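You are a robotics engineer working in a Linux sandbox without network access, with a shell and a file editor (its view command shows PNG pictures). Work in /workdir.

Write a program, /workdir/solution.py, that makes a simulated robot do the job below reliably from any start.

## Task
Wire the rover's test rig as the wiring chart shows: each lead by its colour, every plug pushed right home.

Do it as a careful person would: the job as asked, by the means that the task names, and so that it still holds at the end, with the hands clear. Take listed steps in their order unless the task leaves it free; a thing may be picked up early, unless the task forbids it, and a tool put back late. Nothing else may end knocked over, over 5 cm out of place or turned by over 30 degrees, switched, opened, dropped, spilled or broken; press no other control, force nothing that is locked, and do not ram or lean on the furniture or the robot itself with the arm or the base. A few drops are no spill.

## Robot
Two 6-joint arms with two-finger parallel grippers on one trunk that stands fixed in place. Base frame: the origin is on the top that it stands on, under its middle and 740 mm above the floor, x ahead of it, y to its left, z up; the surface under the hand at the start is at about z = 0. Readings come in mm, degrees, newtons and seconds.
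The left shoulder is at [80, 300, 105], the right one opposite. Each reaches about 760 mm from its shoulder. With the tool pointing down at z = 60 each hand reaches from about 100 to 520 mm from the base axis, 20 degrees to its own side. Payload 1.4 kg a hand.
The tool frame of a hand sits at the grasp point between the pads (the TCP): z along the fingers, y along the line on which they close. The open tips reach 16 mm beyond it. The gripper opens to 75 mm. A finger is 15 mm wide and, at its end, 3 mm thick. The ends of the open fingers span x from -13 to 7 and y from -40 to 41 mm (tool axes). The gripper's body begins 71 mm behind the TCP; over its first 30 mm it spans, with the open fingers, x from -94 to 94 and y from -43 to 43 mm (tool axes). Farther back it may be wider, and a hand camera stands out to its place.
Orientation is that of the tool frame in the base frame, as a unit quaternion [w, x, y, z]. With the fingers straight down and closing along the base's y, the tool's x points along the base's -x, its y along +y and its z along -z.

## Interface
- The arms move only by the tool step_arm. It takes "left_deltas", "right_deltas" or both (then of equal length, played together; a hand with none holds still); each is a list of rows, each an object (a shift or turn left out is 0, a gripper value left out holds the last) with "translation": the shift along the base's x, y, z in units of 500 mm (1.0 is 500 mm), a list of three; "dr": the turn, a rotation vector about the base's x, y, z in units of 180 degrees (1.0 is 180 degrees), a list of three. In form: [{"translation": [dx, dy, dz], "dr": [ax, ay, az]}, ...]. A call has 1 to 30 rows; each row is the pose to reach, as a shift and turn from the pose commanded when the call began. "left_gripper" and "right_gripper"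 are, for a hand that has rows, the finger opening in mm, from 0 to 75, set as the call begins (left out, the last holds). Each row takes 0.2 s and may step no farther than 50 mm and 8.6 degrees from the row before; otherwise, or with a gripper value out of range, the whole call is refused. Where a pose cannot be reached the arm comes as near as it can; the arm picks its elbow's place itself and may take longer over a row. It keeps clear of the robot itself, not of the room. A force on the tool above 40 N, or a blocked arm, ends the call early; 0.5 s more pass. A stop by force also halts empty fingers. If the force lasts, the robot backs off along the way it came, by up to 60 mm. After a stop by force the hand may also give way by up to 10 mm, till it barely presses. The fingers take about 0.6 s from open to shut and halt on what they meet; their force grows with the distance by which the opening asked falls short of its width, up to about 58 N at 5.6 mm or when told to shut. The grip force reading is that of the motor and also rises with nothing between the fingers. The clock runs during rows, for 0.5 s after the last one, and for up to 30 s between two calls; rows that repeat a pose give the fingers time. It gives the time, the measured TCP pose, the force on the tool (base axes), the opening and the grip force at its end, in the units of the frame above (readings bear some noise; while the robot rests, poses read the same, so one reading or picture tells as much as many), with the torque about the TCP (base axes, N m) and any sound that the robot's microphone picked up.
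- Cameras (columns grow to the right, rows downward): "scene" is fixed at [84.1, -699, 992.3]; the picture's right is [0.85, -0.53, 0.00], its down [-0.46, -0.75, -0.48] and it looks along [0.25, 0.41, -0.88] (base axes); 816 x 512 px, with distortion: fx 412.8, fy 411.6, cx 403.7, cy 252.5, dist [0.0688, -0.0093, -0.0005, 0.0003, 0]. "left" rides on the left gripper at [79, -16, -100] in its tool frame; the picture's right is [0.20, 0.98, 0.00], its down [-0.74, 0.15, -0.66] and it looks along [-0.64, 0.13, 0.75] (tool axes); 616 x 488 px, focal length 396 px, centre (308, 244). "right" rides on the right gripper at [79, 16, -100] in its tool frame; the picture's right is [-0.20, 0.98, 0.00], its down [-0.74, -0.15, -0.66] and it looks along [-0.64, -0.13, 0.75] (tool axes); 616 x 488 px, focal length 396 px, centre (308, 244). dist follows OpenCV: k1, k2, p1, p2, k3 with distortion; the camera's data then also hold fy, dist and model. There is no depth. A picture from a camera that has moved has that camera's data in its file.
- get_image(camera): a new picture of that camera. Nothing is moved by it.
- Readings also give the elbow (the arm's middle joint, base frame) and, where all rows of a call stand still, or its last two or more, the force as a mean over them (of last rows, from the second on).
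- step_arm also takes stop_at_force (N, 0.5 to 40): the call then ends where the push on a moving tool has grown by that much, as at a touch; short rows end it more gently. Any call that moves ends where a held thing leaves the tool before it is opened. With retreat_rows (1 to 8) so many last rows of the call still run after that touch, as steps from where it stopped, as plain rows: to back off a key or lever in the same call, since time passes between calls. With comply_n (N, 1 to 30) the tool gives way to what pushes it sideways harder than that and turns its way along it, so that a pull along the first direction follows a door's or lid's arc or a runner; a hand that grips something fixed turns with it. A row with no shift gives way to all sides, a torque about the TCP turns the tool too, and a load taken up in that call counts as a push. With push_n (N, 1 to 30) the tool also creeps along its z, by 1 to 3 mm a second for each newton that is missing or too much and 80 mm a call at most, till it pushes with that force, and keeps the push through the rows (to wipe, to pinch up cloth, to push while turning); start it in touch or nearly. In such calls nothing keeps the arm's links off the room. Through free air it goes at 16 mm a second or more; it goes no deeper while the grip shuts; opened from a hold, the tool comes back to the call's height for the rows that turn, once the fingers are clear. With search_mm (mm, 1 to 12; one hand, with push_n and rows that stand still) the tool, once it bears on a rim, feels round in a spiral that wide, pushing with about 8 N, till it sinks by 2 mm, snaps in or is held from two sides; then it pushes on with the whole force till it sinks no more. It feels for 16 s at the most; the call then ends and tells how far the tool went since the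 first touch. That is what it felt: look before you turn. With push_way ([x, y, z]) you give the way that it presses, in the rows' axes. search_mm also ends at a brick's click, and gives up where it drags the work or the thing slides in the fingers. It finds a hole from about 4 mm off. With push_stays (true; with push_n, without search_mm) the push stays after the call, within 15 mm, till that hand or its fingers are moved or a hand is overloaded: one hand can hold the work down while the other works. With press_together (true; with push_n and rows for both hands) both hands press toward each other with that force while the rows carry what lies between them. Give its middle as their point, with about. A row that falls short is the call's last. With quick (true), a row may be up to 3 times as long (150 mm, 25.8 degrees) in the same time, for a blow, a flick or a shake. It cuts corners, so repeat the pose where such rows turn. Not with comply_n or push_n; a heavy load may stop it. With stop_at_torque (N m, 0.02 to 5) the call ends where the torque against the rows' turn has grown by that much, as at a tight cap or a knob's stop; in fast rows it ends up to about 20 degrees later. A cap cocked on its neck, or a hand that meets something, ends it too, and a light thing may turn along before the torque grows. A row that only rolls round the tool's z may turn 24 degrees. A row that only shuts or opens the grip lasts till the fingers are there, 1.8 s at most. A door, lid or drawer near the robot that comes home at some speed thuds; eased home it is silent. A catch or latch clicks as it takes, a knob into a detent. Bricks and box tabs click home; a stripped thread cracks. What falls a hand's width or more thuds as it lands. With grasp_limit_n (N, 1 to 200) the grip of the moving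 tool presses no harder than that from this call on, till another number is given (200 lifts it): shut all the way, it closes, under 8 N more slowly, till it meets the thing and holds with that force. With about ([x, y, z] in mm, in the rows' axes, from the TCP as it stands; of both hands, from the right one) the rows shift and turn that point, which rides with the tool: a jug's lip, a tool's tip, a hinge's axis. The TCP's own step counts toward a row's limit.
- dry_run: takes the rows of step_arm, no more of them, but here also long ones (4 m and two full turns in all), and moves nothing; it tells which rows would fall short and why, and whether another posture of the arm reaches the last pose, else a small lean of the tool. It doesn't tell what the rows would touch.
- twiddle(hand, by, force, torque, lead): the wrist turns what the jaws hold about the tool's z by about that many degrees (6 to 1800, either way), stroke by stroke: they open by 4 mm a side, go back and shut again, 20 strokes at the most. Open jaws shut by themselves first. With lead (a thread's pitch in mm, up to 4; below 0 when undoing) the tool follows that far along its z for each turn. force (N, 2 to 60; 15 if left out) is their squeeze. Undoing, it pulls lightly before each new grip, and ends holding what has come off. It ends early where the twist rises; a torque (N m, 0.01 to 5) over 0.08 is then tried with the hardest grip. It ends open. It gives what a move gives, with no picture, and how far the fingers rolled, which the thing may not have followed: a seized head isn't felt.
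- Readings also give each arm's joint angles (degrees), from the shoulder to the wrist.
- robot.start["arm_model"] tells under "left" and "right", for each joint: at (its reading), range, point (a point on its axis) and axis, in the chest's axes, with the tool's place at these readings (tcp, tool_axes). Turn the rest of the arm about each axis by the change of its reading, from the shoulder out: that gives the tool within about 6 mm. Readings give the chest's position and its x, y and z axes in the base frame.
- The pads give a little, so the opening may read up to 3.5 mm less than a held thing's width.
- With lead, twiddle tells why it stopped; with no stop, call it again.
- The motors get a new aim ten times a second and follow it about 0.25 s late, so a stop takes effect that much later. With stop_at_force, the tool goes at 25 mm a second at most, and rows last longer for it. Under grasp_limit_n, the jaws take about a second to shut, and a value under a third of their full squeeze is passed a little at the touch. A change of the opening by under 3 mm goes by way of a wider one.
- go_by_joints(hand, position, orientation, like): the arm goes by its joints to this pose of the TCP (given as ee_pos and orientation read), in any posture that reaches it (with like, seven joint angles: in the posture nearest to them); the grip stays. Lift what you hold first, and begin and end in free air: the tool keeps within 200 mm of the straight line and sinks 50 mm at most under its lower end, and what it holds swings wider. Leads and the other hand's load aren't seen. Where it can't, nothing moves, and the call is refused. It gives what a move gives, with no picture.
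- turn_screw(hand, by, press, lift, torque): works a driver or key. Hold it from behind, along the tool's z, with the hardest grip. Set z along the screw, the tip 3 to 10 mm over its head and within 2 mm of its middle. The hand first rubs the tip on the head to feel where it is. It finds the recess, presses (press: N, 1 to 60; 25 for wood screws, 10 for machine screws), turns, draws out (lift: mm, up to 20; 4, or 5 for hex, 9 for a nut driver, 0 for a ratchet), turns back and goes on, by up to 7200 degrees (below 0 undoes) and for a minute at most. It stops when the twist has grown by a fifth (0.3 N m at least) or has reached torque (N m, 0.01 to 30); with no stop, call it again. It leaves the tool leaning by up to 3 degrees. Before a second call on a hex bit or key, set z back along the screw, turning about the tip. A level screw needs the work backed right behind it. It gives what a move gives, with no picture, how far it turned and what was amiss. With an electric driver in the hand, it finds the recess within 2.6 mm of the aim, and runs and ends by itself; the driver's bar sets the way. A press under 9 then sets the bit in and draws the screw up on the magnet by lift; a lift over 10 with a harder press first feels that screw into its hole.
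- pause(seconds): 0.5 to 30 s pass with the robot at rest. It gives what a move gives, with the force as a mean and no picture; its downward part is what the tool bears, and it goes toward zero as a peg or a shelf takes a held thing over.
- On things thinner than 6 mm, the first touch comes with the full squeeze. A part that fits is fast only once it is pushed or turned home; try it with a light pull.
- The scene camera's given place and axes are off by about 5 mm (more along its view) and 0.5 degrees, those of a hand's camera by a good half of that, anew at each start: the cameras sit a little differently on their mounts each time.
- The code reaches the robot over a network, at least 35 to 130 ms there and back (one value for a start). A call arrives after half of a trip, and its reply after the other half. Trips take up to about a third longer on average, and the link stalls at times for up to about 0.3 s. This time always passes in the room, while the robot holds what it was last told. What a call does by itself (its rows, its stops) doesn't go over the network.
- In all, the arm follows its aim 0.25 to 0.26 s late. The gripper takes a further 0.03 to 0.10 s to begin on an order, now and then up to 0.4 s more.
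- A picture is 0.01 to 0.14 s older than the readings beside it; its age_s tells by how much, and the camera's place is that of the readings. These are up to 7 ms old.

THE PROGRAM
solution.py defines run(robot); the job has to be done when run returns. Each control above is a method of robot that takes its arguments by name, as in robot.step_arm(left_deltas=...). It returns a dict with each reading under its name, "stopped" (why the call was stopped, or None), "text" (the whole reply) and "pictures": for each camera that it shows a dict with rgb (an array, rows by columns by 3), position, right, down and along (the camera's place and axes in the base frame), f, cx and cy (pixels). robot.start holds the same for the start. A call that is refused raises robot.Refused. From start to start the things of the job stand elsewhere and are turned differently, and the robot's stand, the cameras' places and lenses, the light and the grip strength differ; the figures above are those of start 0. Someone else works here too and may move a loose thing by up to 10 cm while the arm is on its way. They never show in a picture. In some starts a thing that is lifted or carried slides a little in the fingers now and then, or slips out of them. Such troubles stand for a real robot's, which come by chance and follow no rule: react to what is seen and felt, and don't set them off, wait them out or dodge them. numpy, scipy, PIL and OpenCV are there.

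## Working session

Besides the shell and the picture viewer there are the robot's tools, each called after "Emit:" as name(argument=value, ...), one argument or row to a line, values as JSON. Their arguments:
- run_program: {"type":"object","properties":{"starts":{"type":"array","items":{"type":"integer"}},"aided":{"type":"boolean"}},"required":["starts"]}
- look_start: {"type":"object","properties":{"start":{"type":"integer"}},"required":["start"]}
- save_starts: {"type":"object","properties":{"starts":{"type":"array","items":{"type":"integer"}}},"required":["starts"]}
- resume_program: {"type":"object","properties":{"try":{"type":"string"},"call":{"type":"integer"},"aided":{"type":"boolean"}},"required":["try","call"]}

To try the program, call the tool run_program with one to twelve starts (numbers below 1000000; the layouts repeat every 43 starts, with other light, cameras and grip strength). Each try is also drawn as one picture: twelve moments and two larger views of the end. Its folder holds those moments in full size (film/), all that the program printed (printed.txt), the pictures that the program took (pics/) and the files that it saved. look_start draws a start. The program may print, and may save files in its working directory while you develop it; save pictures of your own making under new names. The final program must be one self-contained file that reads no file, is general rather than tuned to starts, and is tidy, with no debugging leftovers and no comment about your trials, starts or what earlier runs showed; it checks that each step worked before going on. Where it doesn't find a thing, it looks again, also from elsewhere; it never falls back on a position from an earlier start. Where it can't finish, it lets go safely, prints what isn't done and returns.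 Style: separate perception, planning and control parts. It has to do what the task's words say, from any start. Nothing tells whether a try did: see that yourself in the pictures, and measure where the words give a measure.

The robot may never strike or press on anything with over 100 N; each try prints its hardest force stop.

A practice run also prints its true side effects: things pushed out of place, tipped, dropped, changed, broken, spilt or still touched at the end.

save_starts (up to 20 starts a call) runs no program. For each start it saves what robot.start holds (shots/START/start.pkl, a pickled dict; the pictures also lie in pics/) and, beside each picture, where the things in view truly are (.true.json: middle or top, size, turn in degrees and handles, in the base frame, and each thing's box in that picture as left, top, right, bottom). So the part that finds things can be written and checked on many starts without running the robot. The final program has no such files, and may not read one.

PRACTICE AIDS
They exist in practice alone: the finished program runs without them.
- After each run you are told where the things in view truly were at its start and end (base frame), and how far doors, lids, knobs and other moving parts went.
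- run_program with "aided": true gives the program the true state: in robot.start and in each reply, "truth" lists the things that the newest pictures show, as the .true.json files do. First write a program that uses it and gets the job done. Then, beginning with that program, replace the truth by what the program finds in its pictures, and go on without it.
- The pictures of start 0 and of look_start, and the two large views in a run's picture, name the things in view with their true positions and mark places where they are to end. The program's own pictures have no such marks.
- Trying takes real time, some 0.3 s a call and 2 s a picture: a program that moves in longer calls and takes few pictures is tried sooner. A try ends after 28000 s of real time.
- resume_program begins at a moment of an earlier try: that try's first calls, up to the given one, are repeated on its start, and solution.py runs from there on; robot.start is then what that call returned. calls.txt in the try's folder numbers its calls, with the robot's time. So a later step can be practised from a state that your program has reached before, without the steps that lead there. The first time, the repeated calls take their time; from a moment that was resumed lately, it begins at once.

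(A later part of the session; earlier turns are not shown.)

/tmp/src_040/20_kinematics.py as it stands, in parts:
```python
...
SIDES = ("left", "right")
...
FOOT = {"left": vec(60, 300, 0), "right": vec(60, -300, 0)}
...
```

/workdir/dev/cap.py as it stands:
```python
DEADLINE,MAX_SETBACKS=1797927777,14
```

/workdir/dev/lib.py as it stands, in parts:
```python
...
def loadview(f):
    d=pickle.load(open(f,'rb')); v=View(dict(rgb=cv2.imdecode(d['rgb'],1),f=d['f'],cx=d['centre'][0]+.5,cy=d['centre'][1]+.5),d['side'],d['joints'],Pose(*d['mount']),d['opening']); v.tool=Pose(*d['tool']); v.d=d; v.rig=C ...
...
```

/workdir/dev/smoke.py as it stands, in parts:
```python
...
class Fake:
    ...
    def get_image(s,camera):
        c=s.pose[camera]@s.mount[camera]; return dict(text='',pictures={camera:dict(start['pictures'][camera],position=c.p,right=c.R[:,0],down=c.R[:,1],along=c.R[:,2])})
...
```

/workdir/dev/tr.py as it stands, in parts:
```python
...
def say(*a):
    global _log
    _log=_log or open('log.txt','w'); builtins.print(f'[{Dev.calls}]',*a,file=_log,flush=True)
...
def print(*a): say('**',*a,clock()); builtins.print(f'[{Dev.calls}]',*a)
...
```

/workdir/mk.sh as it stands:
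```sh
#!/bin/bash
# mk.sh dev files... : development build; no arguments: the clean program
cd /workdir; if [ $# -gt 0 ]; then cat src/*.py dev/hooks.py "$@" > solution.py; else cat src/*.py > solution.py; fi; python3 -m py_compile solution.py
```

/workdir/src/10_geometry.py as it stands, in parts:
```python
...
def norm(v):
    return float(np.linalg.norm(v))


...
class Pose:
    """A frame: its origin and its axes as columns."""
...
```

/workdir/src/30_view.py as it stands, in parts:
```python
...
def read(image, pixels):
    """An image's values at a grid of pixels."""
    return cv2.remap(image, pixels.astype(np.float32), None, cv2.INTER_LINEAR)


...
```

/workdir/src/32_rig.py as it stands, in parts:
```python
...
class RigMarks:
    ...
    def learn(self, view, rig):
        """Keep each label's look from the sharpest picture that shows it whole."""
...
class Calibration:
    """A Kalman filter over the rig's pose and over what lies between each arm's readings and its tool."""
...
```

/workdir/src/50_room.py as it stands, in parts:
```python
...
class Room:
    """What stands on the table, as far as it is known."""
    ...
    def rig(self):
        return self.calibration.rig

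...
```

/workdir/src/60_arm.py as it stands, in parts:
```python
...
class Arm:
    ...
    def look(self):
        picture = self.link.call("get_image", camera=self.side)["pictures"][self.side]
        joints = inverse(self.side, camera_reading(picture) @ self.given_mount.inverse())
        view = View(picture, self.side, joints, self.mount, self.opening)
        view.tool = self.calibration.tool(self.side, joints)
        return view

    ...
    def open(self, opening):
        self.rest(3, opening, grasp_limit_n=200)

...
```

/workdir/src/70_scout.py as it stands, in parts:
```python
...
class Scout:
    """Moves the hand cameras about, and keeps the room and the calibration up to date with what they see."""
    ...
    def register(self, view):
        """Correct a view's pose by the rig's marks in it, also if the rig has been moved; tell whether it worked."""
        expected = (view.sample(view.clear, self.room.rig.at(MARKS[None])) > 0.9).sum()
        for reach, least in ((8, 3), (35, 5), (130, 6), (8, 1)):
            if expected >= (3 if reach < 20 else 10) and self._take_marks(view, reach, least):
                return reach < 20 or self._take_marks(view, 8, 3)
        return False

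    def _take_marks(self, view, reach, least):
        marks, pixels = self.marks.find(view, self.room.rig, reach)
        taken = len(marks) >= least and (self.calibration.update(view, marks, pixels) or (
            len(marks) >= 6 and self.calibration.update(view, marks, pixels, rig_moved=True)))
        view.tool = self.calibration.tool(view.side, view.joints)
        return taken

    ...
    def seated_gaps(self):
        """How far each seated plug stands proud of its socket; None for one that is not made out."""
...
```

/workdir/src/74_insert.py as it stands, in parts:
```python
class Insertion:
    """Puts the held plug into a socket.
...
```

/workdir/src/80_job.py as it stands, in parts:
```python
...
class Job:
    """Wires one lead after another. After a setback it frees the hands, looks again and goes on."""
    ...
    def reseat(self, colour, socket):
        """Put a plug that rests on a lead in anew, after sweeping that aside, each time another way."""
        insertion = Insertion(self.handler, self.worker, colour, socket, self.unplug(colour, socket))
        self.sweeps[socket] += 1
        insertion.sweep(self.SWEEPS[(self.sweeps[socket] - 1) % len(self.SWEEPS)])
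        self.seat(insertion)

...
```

```bash
cd /workdir && cat > dev/mkres.py <<'EOF'
# mkres.py run call : saves the program's knowledge at that call, for a resumed run
exec(open('/workdir/dev/lib.py').read())
import base64,zlib
run,call=sys.argv[1],int(sys.argv[2])
cal=Calibration(); room=Room(cal); S=Scout({},room,None); mounts={}
fs=[f for f in sorted(glob.glob(f'runs/{run}/views/*.pkl')) if int(f[-8:-4])<=call]
for f in fs:
    v=loadview(f); who=v.d['who']
    if 'measure_cameras' in who: continue
    mounts[v.side]=(v.mount.p,v.mount.R); cal.state=v.d['state'].copy()
    ok=(S._take_marks(v,150,7) and S._take_marks(v,8,6)) if 'find_rig' in who else S.register(v)
    if ok and ('find_rig' in who or 'calibrate' in who): S.marks.learn(v,room.rig)
print(len(fs),len(S.marks.labels),np.sqrt(np.diag(cal.covariance))[:3],room.rig.p)
data=dict(state=cal.state,cov=cal.covariance,labels=S.marks.labels,mounts=mounts,last=cal.last_joints)
open('dev/resdata.py','w').write('import base64,zlib\nRES=pickle.loads(zlib.decompress(base64.b64decode(%r)))\n'%base64.b64encode(zlib.compress(pickle.dumps(data))))
EOF
OMP_NUM_THREADS=1 python3 dev/mkres.py 043_start12 553; cat > dev/res.py <<'EOF'
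_run=run
class Started:
    def __init__(s,r):
        s._r=r; s.Refused=r.Refused; s.start=dict(r.start); s.start['pictures']={c:r.get_image(camera=c)['pictures'][c] for c in SIDES}
    def __getattr__(s,k): return getattr(s._r,k)
def resumed(robot,seated):
    job=Job(Started(robot)); cal=job.room.calibration
    cal.state,cal.covariance,cal.last_joints=RES['state'],RES['cov'],RES['last']; job.scout.marks.labels=RES['labels']
    for k,m in RES['mounts'].items(): job.arms[k].mount=Pose(*m)
    job.scout.worker=min(job.arms.values(),key=lambda a:norm(FOOT[a.side]-job.room.rig.p))
    job.wiring=dict(yellow=(0,7),white=(2,8),green=(3,6),red=(1,5),blue=(4,9)); job.room.seated=seated; job.room.chart=job.room.likely_chart
    return job
_sweep=Insertion.sweep
def sweep(s,yaw):
    _sweep(s,yaw); s.arm.look(); say('   swept',yaw)
Insertion.sweep=sweep
def run(robot):
    if robot.start['time']<5: return _run(robot)
    job=resumed(robot,{3:'green',6:'green',2:'white',8:'white',0:'yellow',7:'yellow'})
    for _ in range(5):
        try: job.reseat('yellow',7)
        except Setback as e: say('SETBACK',e); break
        if (job.scout.seated_gaps()[7] or 0)<1: break
EOF
echo "DEADLINE,MAX_SETBACKS=$(( $(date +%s) + 85*60 )),14" > dev/cap.py; ./mk.sh dev/cap.py dev/tr.py dev/resdata.py dev/res.py; export OMP_NUM_THREADS=1;  pkill -f smoke.py; (timeout 280 python3 dev/smoke.py 1 .1 > /tmp/s1.txt 2>&1 &) ; timeout 280 python3 dev/smoke.py 2 .2 > /tmp/s2.txt 2>&1; tail -n 12 /tmp/s1.txt /tmp/s2.txt; tail -5 /tmp/smoke/log.txt
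```

```text
76 15 [4.25 4.66 0.72] [ 277.62 -189.51    0.  ]
==> /tmp/s1.txt <==
[1270] Trying again: the yellow plug is not where it was seen.
[1330] Trying again: the right arm was stopped: force.
[1446] Trying again: the yellow plug lies out of reach.
[1917] Trying again: the red plug has left socket B.
[1928] Trying again: the red plug lies out of reach.
[1936] Trying again: the red plug is not where it was seen.
[1994] Trying again: the red plug sits badly in the fingers.
[2169] Trying again: the red plug sits badly in the fingers.
[2211] Trying again: the fingers did not close on the red plug alone.
[2261] Trying again: the red plug sits badly in the fingers.
[2279] Not done, since there were too many setbacks. Still to be wired: red.
END 2972.000000000006

==> /tmp/s2.txt <==
[2174] Trying again: the fingers did not close on the blue plug alone.
[2317] Trying again: the blue plug is not where it was seen.
[2389] Trying again: the blue plug sits badly in the fingers.
[2463] Trying again: the white plug has left socket LIGHT STRIP.
[2474] Trying again: the white plug is not where it was seen.
[2524] Trying again: the white plug sits badly in the fingers.
[2593] Trying again: the right arm was stopped: force.
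[2633] Trying again: the right arm was stopped: force.
[2643] Trying again: the white plug is not where it was seen.
[2651] Trying again: the white plug is not where it was seen.
[2684] Not done, since there were too many setbacks. Still to be wired: yellow, white, red, blue.
END 3579.7999999999997
[2673]    ! heard: snap
[2679]    ! heard: snap
[2683]    ! heard: snap
[2684] AUDIT {6: None, 3: 0.0} true  t3578 w164 c161
[2684] ** Not done, since there were too many setbacks. Still to be wired: yellow, white, red, blue. t3578 w164 c161
```

Emit:
run_program(
  starts=[15,17,26,12,13,16,19,22,1,6,3,37],
  aided=true,
)

```text
start 15: the program ran to its end; ended at 2540 s after 1560 calls; force stops 0; side effects: rig green lead is still touched; picture: runs/044_start15/film.png
truly, at the start (base frame, mm): yellow patch lead middle [283.0, 640.0, 3.0]; yellow jack plug middle [143.0, 703.0, 6.0], turned -114.0 degrees; yellow jack plug middle [423.0, 578.0, 6.0], turned -114.0 degrees; red patch lead middle [324.0, -182.0, 3.0]; red jack plug middle [172.0, -166.0, 6.0], turned -96.0 degrees; red jack plug middle [476.0, -199.0, 6.0], turned -96.0 degrees; white patch lead middle [278.0, 496.0, 3.0]; white jack plug middle [126.0, 515.0, 6.0], turned -97.0 degrees; white jack plug middle [430.0, 478.0, 6.0], turned -97.0 degrees; green patch lead middle [308.0, -295.0, 3.0]; green jack plug middle [461.0, -308.0, 6.0], turned -95.0 degrees; blue patch lead middle [395.0, 684.0, 3.0]; blue jack plug middle [244.0, 659.0, 10.0], turned -80.0 degrees; blue jack plug middle [546.0, 709.0, 6.0], turned -80.0 degrees
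truly, at the end (base frame, mm): yellow patch lead middle [276.0, 242.0, 59.0]; yellow jack plug middle [219.0, 238.0, 51.0], turned 94.0 degrees; yellow jack plug middle [322.0, 200.0, 51.0], turned -41.0 degrees; red patch lead middle [246.0, 229.0, 62.0]; red jack plug middle [232.0, 204.0, 51.0], turned -48.0 degrees; red jack plug middle [274.0, 323.0, 51.0], turned 31.0 degrees; white patch lead middle [288.0, 147.0, 99.0]; white jack plug middle [245.0, 171.0, 51.0], turned 65.0 degrees; white jack plug middle [346.0, 139.0, 51.0], turned -65.0 degrees; green patch lead middle [364.0, 276.0, 160.0]; green jack plug middle [365.0, 301.0, 254.0], turned 17.0 degrees; blue patch lead middle [315.0, 63.0, 71.0]; blue jack plug middle [369.0, 77.0, 51.0], turned -59.0 degrees; blue jack plug middle [271.0, 103.0, 52.0], turned 85.0 degrees; test rig middle [301.0, 192.0, 22.0], turned -69.0 degrees; wiring chart middle [587.0, 201.0, 133.0], turned -91.0 degrees
[561] Trying again: the red plug slipped out of the fingers.
[1250] Trying again: the green plug sits badly in the fingers.
[1395] Trying again: the green plug sits badly in the fingers.
[1468] Trying again: the green lead was not found.
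[1502] Trying again: the green plug is not where it was seen.
[1559] Not done, since dev cap. Still to be wired: green.

start 17: the program ran to its end; ended at 2089 s after 1387 calls; force stops 0; side effects: none; picture: runs/044_start17/film.png
truly, at the start (base frame, mm): yellow patch lead middle [266.0, 659.0, 3.0]; yellow jack plug middle [117.0, 693.0, 6.0], turned -103.0 degrees; yellow jack plug middle [416.0, 627.0, 6.0], turned -103.0 degrees; red patch lead middle [419.0, -146.0, 3.0]; red jack plug middle [559.0, -207.0, 6.0], turned -110.0 degrees; white patch lead middle [274.0, 509.0, 3.0]; white jack plug middle [427.0, 509.0, 6.0], turned -91.0 degrees; green patch lead middle [476.0, -169.0, 4.0]; green jack plug middle [324.0, -176.0, 6.0], turned -90.0 degrees; blue patch lead middle [350.0, 591.0, 3.0]; blue jack plug middle [199.0, 613.0, 6.0], turned -98.0 degrees; blue jack plug middle [502.0, 570.0, 6.0], turned -98.0 degrees
truly, at the end (base frame, mm): yellow patch lead middle [285.0, 255.0, 55.0]; yellow jack plug middle [314.0, 196.0, 51.0], turned 54.0 degrees; yellow jack plug middle [225.0, 259.0, 51.0], turned -74.0 degrees; red patch lead middle [245.0, 260.0, 68.0]; red jack plug middle [300.0, 327.0, 51.0], turned 115.0 degrees; red jack plug middle [228.0, 223.0, 51.0], turned -101.0 degrees; white patch lead middle [272.0, 170.0, 67.0]; white jack plug middle [232.0, 187.0, 51.0], turned 50.0 degrees; white jack plug middle [321.0, 130.0, 51.0], turned -99.0 degrees; green patch lead middle [283.0, 193.0, 56.0]; green jack plug middle [307.0, 262.0, 51.0], turned 74.0 degrees; green jack plug middle [236.0, 152.0, 51.0], turned -55.0 degrees; blue patch lead middle [259.0, 64.0, 115.0]; blue jack plug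 middle [327.0, 65.0, 51.0], turned 54.0 degrees; blue jack plug middle [240.0, 116.0, 51.0], turned -92.0 degrees; test rig middle [292.0, 194.0, 22.0], turned -84.0 degrees
[403] Trying again: the fingers did not close on the white plug alone.
[1386] Every lead is wired as the chart shows.

start 26: the program ran to its end; ended at 1796 s after 1178 calls; force stops 0; side effects: none; picture: runs/044_start26/film.png
truly, at the start (base frame, mm): yellow patch lead middle [469.0, 618.0, 3.0]; yellow jack plug middle [320.0, 585.0, 6.0], turned -79.0 degrees; yellow jack plug middle [618.0, 654.0, 6.0], turned -77.0 degrees; red patch lead middle [300.0, -176.0, 3.0]; red jack plug middle [147.0, -181.0, 6.0], turned -92.0 degrees; red jack plug middle [452.0, -161.0, 6.0], turned -83.0 degrees; white patch lead middle [286.0, 643.0, 3.0]; white jack plug middle [141.0, 693.0, 6.0], turned -110.0 degrees; white jack plug middle [432.0, 597.0, 6.0], turned -105.0 degrees; green patch lead middle [405.0, -209.0, 3.0]; green jack plug middle [263.0, -266.0, 6.0], turned -68.0 degrees; green jack plug middle [546.0, -150.0, 6.0], turned -68.0 degrees; blue patch lead middle [468.0, 537.0, 3.0]; blue jack plug middle [315.0, 534.0, 6.0], turned -89.0 degrees; blue jack plug middle [621.0, 541.0, 6.0], turned -89.0 degrees
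truly, at the end (base frame, mm): yellow patch lead middle [251.0, 212.0, 68.0]; yellow jack plug middle [292.0, 171.0, 51.0], turned 71.0 degrees; yellow jack plug middle [206.0, 238.0, 51.0], turned -72.0 degrees; red patch lead middle [226.0, 228.0, 67.0]; red jack plug middle [208.0, 202.0, 51.0], turned 111.0 degrees; red jack plug middle [285.0, 303.0, 51.0], turned -82.0 degrees; white patch lead middle [230.0, 143.0, 72.0]; white jack plug middle [210.0, 166.0, 51.0], turned 154.0 degrees; white jack plug middle [296.0, 105.0, 51.0], turned -159.0 degrees; green patch lead middle [245.0, 154.0, 76.0]; green jack plug middle [288.0, 237.0, 51.0], turned 91.0 degrees; green jack plug middle [213.0, 130.0, 51.0], turned -34.0 degrees; blue patch lead middle [231.0, 53.0, 123.0]; blue jack plug middle [299.0, 39.0, 51.0], turned 65.0 degrees; blue jack plug middle [214.0, 94.0, 52.0], turned -77.0 degrees; test rig middle [270.0, 170.0, 22.0], turned -87.0 degrees
[1177] Every lead is wired as the chart shows.

start 12: the program ran to its end; ended at 1772 s after 1133 calls; force stops 0; side effects: none; picture: runs/044_start12/film.png
truly, at the start (base frame, mm): yellow patch lead middle [338.0, 108.0, 3.0]; yellow jack plug middle [184.0, 108.0, 6.0], turned -90.0 degrees; yellow jack plug middle [490.0, 112.0, 6.0], turned -88.0 degrees; red patch lead middle [331.0, -541.0, 3.0]; red jack plug middle [186.0, -589.0, 6.0], turned -72.0 degrees; red jack plug middle [477.0, -494.0, 6.0], turned -72.0 degrees; white patch lead middle [457.0, 88.0, 3.0]; white jack plug middle [314.0, 36.0, 6.0], turned -70.0 degrees; white jack plug middle [601.0, 142.0, 6.0], turned -70.0 degrees; green patch lead middle [478.0, -595.0, 3.0]; green jack plug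 middle [328.0, -564.0, 6.0], turned -96.0 degrees; green jack plug middle [625.0, -636.0, 6.0], turned -106.0 degrees; blue patch lead middle [301.0, 290.0, 3.0]; blue jack plug middle [151.0, 260.0, 6.0], turned -78.0 degrees; blue jack plug middle [451.0, 322.0, 6.0], turned -78.0 degrees; test rig middle [339.0, -196.0, 22.0], turned -96.0 degrees
truly, at the end (base frame, mm): yellow patch lead middle [308.0, -187.0, 66.0]; yellow jack plug middle [287.0, -117.0, 51.0], turned 61.0 degrees; yellow jack plug middle [361.0, -198.0, 51.0], turned -20.0 degrees; red patch lead middle [321.0, -104.0, 55.0]; red jack plug middle [376.0, -67.0, 51.0], turned 82.0 degrees; red jack plug middle [283.0, -153.0, 51.0], turned -87.0 degrees; white patch lead middle [289.0, -241.0, 58.0]; white jack plug middle [353.0, -263.0, 51.0], turned 91.0 degrees; white jack plug middle [279.0, -189.0, 51.0], turned -176.0 degrees; green patch lead middle [317.0, -180.0, 60.0]; green jack plug middle [275.0, -224.0, 51.0], turned 59.0 degrees; green jack plug middle [368.0, -132.0, 51.0], turned -84.0 degrees; blue patch lead middle [284.0, -268.0, 65.0]; blue jack plug middle [271.0, -261.0, 51.0], turned 38.0 degrees; blue jack plug middle [346.0, -329.0, 51.0], turned -90.0 degrees; test rig middle [339.0, -195.0, 22.0], turned -96.0 degrees
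[672] Trying again: the red plug slipped out of the fingers.
[1132] Every lead is wired as the chart shows.

start 13: the program ran to its end; ended at 3019 s after 2112 calls; force stops 2, the hardest at 40 N; side effects: none; picture: runs/044_start13/film.png
truly, at the start (base frame, mm): yellow patch lead middle [409.0, 130.0, 3.0]; yellow jack plug middle [256.0, 136.0, 6.0], turned -92.0 degrees; yellow jack plug middle [562.0, 125.0, 6.0], turned -92.0 degrees; red patch lead middle [510.0, -523.0, 3.0]; red jack plug middle [369.0, -463.0, 6.0], turned -113.0 degrees; red jack plug middle [650.0, -584.0, 6.0], turned -113.0 degrees; white patch lead middle [351.0, 118.0, 3.0]; white jack plug middle [209.0, 177.0, 6.0], turned -112.0 degrees; white jack plug middle [493.0, 61.0, 6.0], turned -112.0 degrees; green patch lead middle [422.0, -650.0, 3.0]; green jack plug middle [275.0, -607.0, 6.0], turned -106.0 degrees; green jack plug middle [569.0, -692.0, 6.0], turned -106.0 degrees; blue patch lead middle [474.0, 192.0, 3.0]; blue jack plug middle [619.0, 240.0, 6.0], turned -72.0 degrees; test rig middle [337.0, -192.0, 22.0], turned -76.0 degrees; wiring chart middle [605.0, -244.0, 133.0], turned -91.0 degrees
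truly, at the end (base frame, mm): yellow patch lead middle [301.0, -188.0, 54.0]; yellow jack plug middle [262.0, -136.0, 51.0], turned 124.0 degrees; yellow jack plug middle [359.0, -187.0, 51.0], turned -62.0 degrees; red patch lead middle [282.0, -114.0, 69.0]; red jack plug middle [271.0, -171.0, 55.0], turned 85.0 degrees; red jack plug middle [328.0, -59.0, 51.0], turned -62.0 degrees; white patch lead middle [333.0, -212.0, 58.0]; white jack plug middle [374.0, -251.0, 51.0], turned -142.0 degrees; white jack plug middle [279.0, -206.0, 51.0], turned -100.0 degrees; green patch lead middle [309.0, -182.0, 61.0]; green jack plug middle [288.0, -241.0, 51.0], turned 94.0 degrees; green jack plug middle [343.0, -123.0, 51.0], turned -65.0 degrees; blue patch lead middle [331.0, -317.0, 126.0]; blue jack plug middle [296.0, -276.0, 51.0], turned 114.0 degrees; blue jack plug middle [390.0, -315.0, 51.0], turned -82.0 degrees; test rig middle [337.0, -192.0, 22.0], turned -76.0 degrees
[375] Trying again: the green plug slipped out of the fingers.
[432] Trying again: the green plug slipped out of the fingers.
[1514] Trying again: the white plug sits badly in the fingers.
[2108] Not done, since not every plug was seen to be right home. Still to be wired: none.

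start 16: the program ran to its end; ended at 2716 s after 1874 calls; force stops 1, the hardest at 40 N; side effects: none; picture: runs/044_start16/film.png
truly, at the start (base frame, mm): yellow patch lead middle [516.0, 140.0, 3.0]; yellow jack plug middle [363.0, 148.0, 6.0], turned -93.0 degrees; red patch lead middle [334.0, -512.0, 3.0]; red jack plug middle [184.0, -542.0, 6.0], turned -79.0 degrees; red jack plug middle [485.0, -484.0, 6.0], turned -79.0 degrees; white patch lead middle [300.0, 259.0, 3.0]; white jack plug middle [444.0, 311.0, 6.0], turned -70.0 degrees; green patch lead middle [282.0, -675.0, 3.0]; green jack plug middle [129.0, -685.0, 6.0], turned -86.0 degrees; green jack plug middle [434.0, -664.0, 6.0], turned -86.0 degrees; blue patch lead middle [349.0, 205.0, 3.0]; blue jack plug middle [495.0, 161.0, 6.0], turned -103.0 degrees; test rig middle [325.0, -205.0, 22.0], turned -102.0 degrees; wiring chart middle [624.0, -223.0, 133.0], turned -90.0 degrees
truly, at the end (base frame, mm): yellow patch lead middle [307.0, -191.0, 49.0]; yellow jack plug middle [281.0, -122.0, 51.0], turned 109.0 degrees; yellow jack plug middle [347.0, -209.0, 51.0], turned -54.0 degrees; red patch lead middle [321.0, -131.0, 63.0]; red jack plug middle [373.0, -80.0, 51.0], turned -146.0 degrees; red jack plug middle [274.0, -157.0, 51.0], turned 157.0 degrees; white patch lead middle [274.0, -240.0, 59.0]; white jack plug middle [266.0, -193.0, 51.0], turned 89.0 degrees; white jack plug middle [333.0, -274.0, 51.0], turned 152.0 degrees; green patch lead middle [306.0, -196.0, 57.0]; green jack plug middle [360.0, -145.0, 51.0], turned 76.0 degrees; green jack plug middle [259.0, -228.0, 51.0], turned -74.0 degrees; blue patch lead middle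 [271.0, -275.0, 64.0]; blue jack plug middle [252.0, -263.0, 51.0], turned 54.0 degrees; blue jack plug middle [320.0, -338.0, 51.0], turned -130.0 degrees; test rig middle [325.0, -205.0, 22.0], turned -102.0 degrees
[418] Trying again: the white plug slipped out of the fingers.
[425] Trying again: neither arm reaches the white lead.
[613] Trying again: the red plug slipped out of the fingers.
[874] Trying again: the blue plug is not where it was seen.
[1870] Not done, since not every plug was seen to be right home. Still to be wired: none.

start 19: the program ran to its end; ended at 2411 s after 1605 calls; force stops 2, the hardest at 40 N; side effects: none; picture: runs/044_start19/film.png
truly, at the start (base frame, mm): yellow patch lead middle [260.0, 173.0, 4.0]; yellow jack plug middle [111.0, 172.0, 6.0], turned -96.0 degrees; yellow jack plug middle [396.0, 232.0, 6.0], turned -53.0 degrees; red patch lead middle [305.0, -507.0, 3.0]; red jack plug middle [163.0, -564.0, 6.0], turned -68.0 degrees; red jack plug middle [447.0, -451.0, 6.0], turned -68.0 degrees; white patch lead middle [343.0, 153.0, 3.0]; white jack plug middle [197.0, 199.0, 6.0], turned -107.0 degrees; white jack plug middle [490.0, 110.0, 6.0], turned -104.0 degrees; green patch lead middle [245.0, -682.0, 3.0]; green jack plug middle [93.0, -661.0, 6.0], turned -98.0 degrees; green jack plug middle [397.0, -702.0, 6.0], turned -98.0 degrees; blue patch lead middle [437.0, 277.0, 3.0]; blue jack plug middle [285.0, 295.0, 6.0], turned -96.0 degrees; blue jack plug middle [589.0, 261.0, 6.0], turned -96.0 degrees; test rig middle [315.0, -175.0, 22.0], turned -107.0 degrees
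truly, at the end (base frame, mm): yellow patch lead middle [351.0, -189.0, 65.0]; yellow jack plug middle [401.0, -189.0, 51.0], turned 151.0 degrees; yellow jack plug middle [314.0, -124.0, 51.0], turned -71.0 degrees; red patch lead middle [366.0, -136.0, 87.0]; red jack plug middle [391.0, -57.0, 51.0], turned 177.0 degrees; red jack plug middle [317.0, -159.0, 51.0], turned 14.0 degrees; white patch lead middle [276.0, -318.0, 10.0]; white jack plug middle [258.0, -226.0, 15.0], turned 124.0 degrees; white jack plug middle [321.0, -396.0, 6.0], turned -25.0 degrees; green patch lead middle [351.0, -191.0, 69.0]; green jack plug middle [323.0, -231.0, 51.0], turned 55.0 degrees; green jack plug middle [396.0, -123.0, 51.0], turned -49.0 degrees; blue patch lead middle [369.0, -249.0, 85.0]; blue jack plug middle [412.0, -320.0, 51.0], turned 73.0 degrees; blue jack plug middle [326.0, -267.0, 51.0], turned -95.0 degrees; test rig middle [379.0, -190.0, 22.0], turned -85.0 degrees
[339] Trying again: the green plug slipped out of the fingers.
[903] Trying again: the fingers did not close on the red plug alone.
[952] Trying again: the red plug sits badly in the fingers.
[977] Trying again: the red plug slipped out of the fingers.
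[988] Trying again: the red plug lies out of reach.
[996] Trying again: the red plug lies out of reach.
[1448] Trying again: the white plug has left socket C.
[1538] Trying again: the white plug sits badly in the fingers.
[1551] Trying again: the white plug lies out of reach.
[1559] Trying again: the white plug lies out of reach.
[1594] Trying again: socket LIGHT STRIP could not be made out.
[1604] Not done, since dev cap. Still to be wired: white.

start 22: the program ran to its end; ended at 2391 s after 1590 calls; force stops 2, the hardest at 40 N; side effects: rig blue lead is still touched; picture: runs/044_start22/film.png
truly, at the start (base frame, mm): yellow patch lead middle [424.0, 128.0, 3.0]; yellow jack plug middle [273.0, 152.0, 6.0], turned -99.0 degrees; yellow jack plug middle [575.0, 105.0, 6.0], turned -99.0 degrees; red patch lead middle [472.0, -536.0, 3.0]; red jack plug middle [320.0, -549.0, 6.0], turned -85.0 degrees; red jack plug middle [625.0, -525.0, 6.0], turned -85.0 degrees; white patch lead middle [318.0, 168.0, 3.0]; white jack plug middle [165.0, 170.0, 6.0], turned -90.0 degrees; white jack plug middle [471.0, 168.0, 6.0], turned -90.0 degrees; green patch lead middle [314.0, -703.0, 3.0]; green jack plug middle [167.0, -747.0, 6.0], turned -73.0 degrees; green jack plug middle [460.0, -658.0, 6.0], turned -73.0 degrees; blue patch lead middle [451.0, 194.0, 3.0]; blue jack plug middle [298.0, 192.0, 6.0], turned -89.0 degrees; blue jack plug middle [604.0, 198.0, 6.0], turned -89.0 degrees; test rig middle [369.0, -174.0, 22.0], turned -93.0 degrees
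truly, at the end (base frame, mm): yellow patch lead middle [304.0, -280.0, 68.0]; yellow jack plug middle [279.0, -213.0, 51.0], turned 102.0 degrees; yellow jack plug middle [361.0, -284.0, 51.0], turned -87.0 degrees; red patch lead middle [317.0, -221.0, 79.0]; red jack plug middle [279.0, -249.0, 54.0], turned 84.0 degrees; red jack plug middle [361.0, -152.0, 51.0], turned -90.0 degrees; white patch lead middle [359.0, -418.0, 49.0]; white jack plug middle [362.0, -350.0, 51.0], turned 98.0 degrees; white jack plug middle [341.0, -486.0, 16.0], turned -49.0 degrees; green patch lead middle [323.0, -283.0, 76.0]; green jack plug middle [361.0, -218.0, 51.0], turned 89.0 degrees; green jack plug middle [279.0, -321.0, 51.0], turned -47.0 degrees; blue patch lead middle [353.0, -336.0, 242.0]; blue jack plug middle [361.0, -347.0, 148.0], turned 112.0 degrees; blue jack plug middle [350.0, -339.0, 204.0], turned 62.0 degrees; test rig middle [339.0, -284.0, 22.0], turned -90.0 degrees
[1323] Trying again: the white plug sits badly in the fingers.
[1352] Trying again: the fingers did not close on the white plug alone.
[1381] Trying again: socket LIGHT STRIP could not be made out.
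[1393] Trying again: the white plug is not where it was seen.
[1470] Trying again: the white plug lies out of reach.
[1514] Trying again: the white plug slipped out of the fingers.
[1586] Not done, since dev cap. Still to be wired: white.

start 1: the program ran to its end; ended at 84 s after 43 calls; force stops 0; side effects: none; picture: runs/044_start1/film.png
truly, at the start (base frame, mm): yellow patch lead middle [280.0, 660.0, 4.0]; yellow jack plug middle [129.0, 680.0, 6.0], turned -101.0 degrees; yellow jack plug middle [432.0, 648.0, 6.0], turned -101.0 degrees; red patch lead middle [410.0, -141.0, 3.0]; red jack plug middle [258.0, -153.0, 6.0], turned -86.0 degrees; red jack plug middle [563.0, -130.0, 6.0], turned -86.0 degrees; white patch lead middle [305.0, 664.0, 3.0]; white jack plug middle [165.0, 724.0, 6.0], turned -105.0 degrees; white jack plug middle [442.0, 598.0, 6.0], turned -110.0 degrees; green patch lead middle [483.0, -250.0, 3.0]; green jack plug middle [631.0, -213.0, 6.0], turned -76.0 degrees; blue patch lead middle [466.0, 541.0, 3.0]; blue jack plug middle [319.0, 585.0, 6.0], turned -106.0 degrees; blue jack plug middle [613.0, 499.0, 6.0], turned -106.0 degrees
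truly, at the end (base frame, mm): yellow patch lead middle [280.0, 660.0, 4.0]; yellow jack plug middle [432.0, 648.0, 6.0], turned -101.0 degrees; red patch lead middle [410.0, -141.0, 3.0]; red jack plug middle [258.0, -153.0, 6.0], turned -86.0 degrees; red jack plug middle [563.0, -130.0, 6.0], turned -86.0 degrees; white patch lead middle [305.0, 664.0, 3.0]; white jack plug middle [442.0, 598.0, 6.0], turned -110.0 degrees; green patch lead middle [483.0, -250.0, 3.0]; green jack plug middle [631.0, -213.0, 6.0], turned -76.0 degrees; blue patch lead middle [466.0, 541.0, 3.0]; blue jack plug middle [319.0, 585.0, 6.0], turned -106.0 degrees; blue jack plug middle [613.0, 499.0, 6.0], turned -106.0 degrees; test rig middle [337.0, 172.0, 22.0], turned -108.0 degrees; wiring chart middle [605.0, 164.0, 133.0], turned -91.0 degrees
[42] Not done, since the rig was not found. Still to be wired: red, green, blue, yellow, white.

start 6: the program ran to its end; ended at 3420 s after 2230 calls; force stops 1, the hardest at 40 N; side effects: none; picture: runs/044_start6/film.png
truly, at the start (base frame, mm): yellow patch lead middle [259.0, 650.0, 3.0]; yellow jack plug middle [106.0, 655.0, 6.0], turned -91.0 degrees; yellow jack plug middle [412.0, 647.0, 6.0], turned -91.0 degrees; red patch lead middle [257.0, -160.0, 3.0]; red jack plug middle [109.0, -168.0, 6.0], turned -72.0 degrees; red jack plug middle [397.0, -212.0, 6.0], turned -120.0 degrees; white patch lead middle [418.0, 490.0, 3.0]; white jack plug middle [275.0, 543.0, 6.0], turned -110.0 degrees; white jack plug middle [562.0, 438.0, 6.0], turned -110.0 degrees; green patch lead middle [294.0, -208.0, 5.0]; green jack plug middle [412.0, -117.0, 6.0], turned -48.0 degrees; blue patch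 lead middle [412.0, 665.0, 3.0]; blue jack plug middle [268.0, 717.0, 6.0], turned -110.0 degrees; blue jack plug middle [556.0, 614.0, 6.0], turned -110.0 degrees
truly, at the end (base frame, mm): yellow patch lead middle [294.0, 169.0, 56.0]; yellow jack plug middle [262.0, 225.0, 51.0], turned 78.0 degrees; yellow jack plug middle [351.0, 161.0, 51.0], turned -17.0 degrees; red patch lead middle [281.0, 255.0, 69.0]; red jack plug middle [265.0, 189.0, 51.0], turned 118.0 degrees; red jack plug middle [337.0, 293.0, 51.0], turned -103.0 degrees; white patch lead middle [313.0, 143.0, 60.0]; white jack plug middle [357.0, 96.0, 51.0], turned 82.0 degrees; white jack plug middle [269.0, 153.0, 51.0], turned -132.0 degrees; green patch lead middle [308.0, 145.0, 67.0]; green jack plug middle [273.0, 117.0, 51.0], turned 70.0 degrees; green jack plug middle [344.0, 227.0, 51.0], turned -24.0 degrees; blue jack plug middle [364.0, 30.0, 51.0], turned 51.0 degrees; blue jack plug middle [277.0, 81.0, 51.0], turned -59.0 degrees; test rig middle [329.0, 159.0, 22.0], turned -84.0 degrees; wiring chart middle [587.0, 153.0, 133.0], turned -87.0 degrees
[520] Trying again: the fingers did not close on the white plug alone.
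[540] Trying again: the fingers did not close on the white plug alone.
[2226] Not done, since not every plug was seen to be right home. Still to be wired: none.

start 3: the program ran to its end; ended at 2182 s after 1461 calls; force stops 0; side effects: none; picture: runs/044_start3/film.png
truly, at the start (base frame, mm): yellow patch lead middle [374.0, 198.0, 3.0]; yellow jack plug middle [221.0, 194.0, 6.0], turned -88.0 degrees; yellow jack plug middle [527.0, 203.0, 6.0], turned -88.0 degrees; red patch lead middle [271.0, -514.0, 3.0]; red jack plug middle [124.0, -555.0, 6.0], turned -75.0 degrees; red jack plug middle [419.0, -475.0, 6.0], turned -76.0 degrees; white patch lead middle [371.0, 159.0, 3.0]; white jack plug middle [524.0, 167.0, 6.0], turned -87.0 degrees; green patch lead middle [477.0, -505.0, 3.0]; green jack plug middle [346.0, -577.0, 6.0], turned -49.0 degrees; green jack plug middle [625.0, -476.0, 6.0], turned -85.0 degrees; blue patch lead middle [274.0, 252.0, 3.0]; blue jack plug middle [133.0, 194.0, 6.0], turned -67.0 degrees; blue jack plug middle [415.0, 313.0, 6.0], turned -67.0 degrees; test rig middle [316.0, -122.0, 22.0], turned -99.0 degrees
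truly, at the end (base frame, mm): yellow patch lead middle [272.0, -78.0, 65.0]; yellow jack plug middle [316.0, -134.0, 51.0], turned 13.0 degrees; red patch lead middle [288.0, -73.0, 91.0]; red jack plug middle [247.0, -77.0, 51.0], turned 10.0 degrees; white patch lead middle [243.0, -159.0, 58.0]; white jack plug middle [237.0, -112.0, 51.0], turned 82.0 degrees; white jack plug middle [298.0, -198.0, 51.0], turned -134.0 degrees; green patch lead middle [287.0, -107.0, 71.0]; green jack plug middle [334.0, -70.0, 51.0], turned 87.0 degrees; green jack plug middle [227.0, -147.0, 51.0], turned -80.0 degrees; blue patch lead middle [233.0, -194.0, 62.0]; blue jack plug middle [218.0, -181.0, 51.0], turned 102.0 degrees; blue jack plug middle [281.0, -261.0, 51.0], turned -101.0 degrees; test rig middle [295.0, -128.0, 22.0], turned -106.0 degrees; wiring chart middle [617.0, -134.0, 133.0], turned -87.0 degrees
[440] Trying again: the white plug slipped out of the fingers.
[614] Trying again: the white plug sits badly in the fingers.
[1460] Every lead is wired as the chart shows.

start 37: the program ran to its end; ended at 2147 s after 1348 calls; force stops 0; side effects: rig red lead a on the floor; rig red lead b on the floor; picture: runs/044_start37/film.png
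truly, at the start (base frame, mm): yellow patch lead middle [275.0, 122.0, 3.0]; yellow jack plug middle [122.0, 120.0, 6.0], turned -89.0 degrees; yellow jack plug middle [428.0, 126.0, 6.0], turned -89.0 degrees; red patch lead middle [295.0, -601.0, 3.0]; red jack plug middle [142.0, -605.0, 6.0], turned -88.0 degrees; red jack plug middle [448.0, -597.0, 6.0], turned -88.0 degrees; white patch lead middle [364.0, 192.0, 3.0]; white jack plug middle [212.0, 194.0, 6.0], turned -94.0 degrees; white jack plug middle [512.0, 224.0, 6.0], turned -69.0 degrees; green patch lead middle [427.0, -697.0, 3.0]; green jack plug middle [274.0, -705.0, 6.0], turned -87.0 degrees; green jack plug middle [579.0, -688.0, 6.0], turned -87.0 degrees; blue patch lead middle [507.0, 164.0, 3.0]; blue jack plug middle [355.0, 145.0, 6.0], turned -82.0 degrees; blue jack plug middle [659.0, 185.0, 6.0], turned -83.0 degrees; test rig middle [298.0, -178.0, 22.0], turned -65.0 degrees
truly, at the end (base frame, mm): yellow patch lead middle [163.0, -120.0, 84.0]; yellow jack plug middle [230.0, -153.0, 51.0], turned -117.0 degrees; red patch lead middle [-61.0, -49.0, -728.0]; red jack plug middle [31.0, -119.0, -734.0], turned 136.0 degrees; white patch lead middle [189.0, -185.0, 95.0]; white jack plug middle [272.0, -205.0, 52.0], turned 112.0 degrees; white jack plug middle [166.0, -205.0, 51.0], turned -42.0 degrees; green jack plug middle [44.0, -203.0, 6.0], turned 61.0 degrees; blue patch lead middle [507.0, 168.0, 4.0]; blue jack plug middle [354.0, 160.0, 6.0], turned -88.0 degrees; blue jack plug middle [659.0, 180.0, 6.0], turned -82.0 degrees; wiring chart middle [610.0, -206.0, 133.0], turned -88.0 degrees; test rig middle [213.0, -167.0, 22.0], turned -51.0 degrees
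[44] Trying again: the yellow plug lies out of reach.
[100] Trying again: the yellow plug slipped out of the fingers.
[425] Trying again: the green plug slipped out of the fingers.
[450] Trying again: the right arm was stopped: out of reach.
[626] Trying again: the green plug sits badly in the fingers.
[857] Trying again: the white plug slipped out of the fingers.
[959] Trying again: the fingers did not close on the red plug alone.
[1067] Trying again: the right arm was stopped: stopped in row 16 (right hand): the arm was blocked; the commanded pose is now the measured one.
[1095] Trying again: the left arm was stopped: out of reach.
[1123] Trying again: the red plug lies out of reach.
[1143] Trying again: the right arm was stopped: out of reach.
[1217] Trying again: the left arm was stopped: out of reach.
[1222] Trying again: the left arm was stopped: out of reach.
[1346] Trying again: the blue lead was not found.
[1346] Not done, since dev cap. Still to be wired: blue, green, red.
```

Emit:
resume_program(
  try="043_start12",
  call=553,
  aided=true,
)

```text
start 12: the program ran to its end; ended at 915 s after 15 calls; force stops 0; side effects: rig yellow lead is still touched; picture: runs/045_start12/film.png
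truly, at the start (base frame, mm): yellow patch lead middle [338.0, 108.0, 3.0]; yellow jack plug middle [184.0, 108.0, 6.0], turned -90.0 degrees; yellow jack plug middle [490.0, 112.0, 6.0], turned -88.0 degrees; red patch lead middle [331.0, -541.0, 3.0]; red jack plug middle [186.0, -589.0, 6.0], turned -72.0 degrees; red jack plug middle [477.0, -494.0, 6.0], turned -72.0 degrees; white patch lead middle [457.0, 88.0, 3.0]; white jack plug middle [314.0, 36.0, 6.0], turned -70.0 degrees; white jack plug middle [601.0, 142.0, 6.0], turned -70.0 degrees; green patch lead middle [478.0, -595.0, 3.0]; green jack plug middle [328.0, -564.0, 6.0], turned -96.0 degrees; green jack plug middle [625.0, -636.0, 6.0], turned -106.0 degrees; blue patch lead middle [301.0, 290.0, 3.0]; blue jack plug middle [151.0, 260.0, 6.0], turned -78.0 degrees; blue jack plug middle [451.0, 322.0, 6.0], turned -78.0 degrees; test rig middle [339.0, -196.0, 22.0], turned -96.0 degrees
truly, at the end (base frame, mm): yellow patch lead middle [325.0, -172.0, 45.0]; yellow jack plug middle [223.0, -108.0, 14.0], turned -153.0 degrees; yellow jack plug middle [402.0, -108.0, 23.0], turned -5.0 degrees; red patch lead middle [331.0, -542.0, 3.0]; red jack plug middle [186.0, -589.0, 6.0], turned -72.0 degrees; red jack plug middle [477.0, -494.0, 6.0], turned -71.0 degrees; white patch lead middle [278.0, -187.0, 52.0]; white jack plug middle [353.0, -264.0, 51.0], turned 91.0 degrees; white jack plug middle [208.0, -162.0, 6.0], turned -176.0 degrees; green patch lead middle [295.0, -200.0, 44.0]; green jack plug middle [309.0, -238.0, 26.0], turned 14.0 degrees; green jack plug middle [382.0, -169.0, 24.0], turned 62.0 degrees; blue patch lead middle [301.0, 290.0, 3.0]; blue jack plug middle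 [151.0, 260.0, 6.0], turned -78.0 degrees; blue jack plug middle [451.0, 322.0, 6.0], turned -78.0 degrees; test rig middle [339.0, -195.0, 22.0], turned -96.0 degrees
```

```bash
cd /workdir; cat runs/045_start12/log.txt; cat lg.sh; ./lg.sh 044_start1 200; ls runs/044_start1/views
```

```text
[2] > reseat yellow 7
[2] > unplug right yellow 7
[13]    grip 1.0 57.0 at [ 360.2 -198.6   54.6]
[13]   SETBACK in unplug the yellow plug has left socket TILT SENSOR
[13]   SETBACK in reseat the yellow plug has left socket TILT SENSOR
[13] SETBACK the yellow plug has left socket TILT SENSOR
#!/bin/bash
# lg.sh run : compact log
grep -v -E "press |aim \[|heard: (snap|pop)|approach|^\[[0-9]+\] > pick|^\[[0-9]+\] rig .*[0-9]$|SETBACK in" runs/$1/log.txt | sed -e 's/  */ /g' -e 's/\. / /g' -e 's/\.\]/]/g' -e 's/\[ /[/g' | cut -c1-${2:-150}
[42] ** Not done, since the rig was not found Still to be wired: red, green, blue, yellow, white t80 w133 c26
0004.pkl
0006.pkl
0009.pkl
0012.pkl
0015.pkl
0018.pkl
0021.pkl
0024.pkl
0027.pkl
0030.pkl
0033.pkl
0036.pkl
0039.pkl
0042.pkl
```

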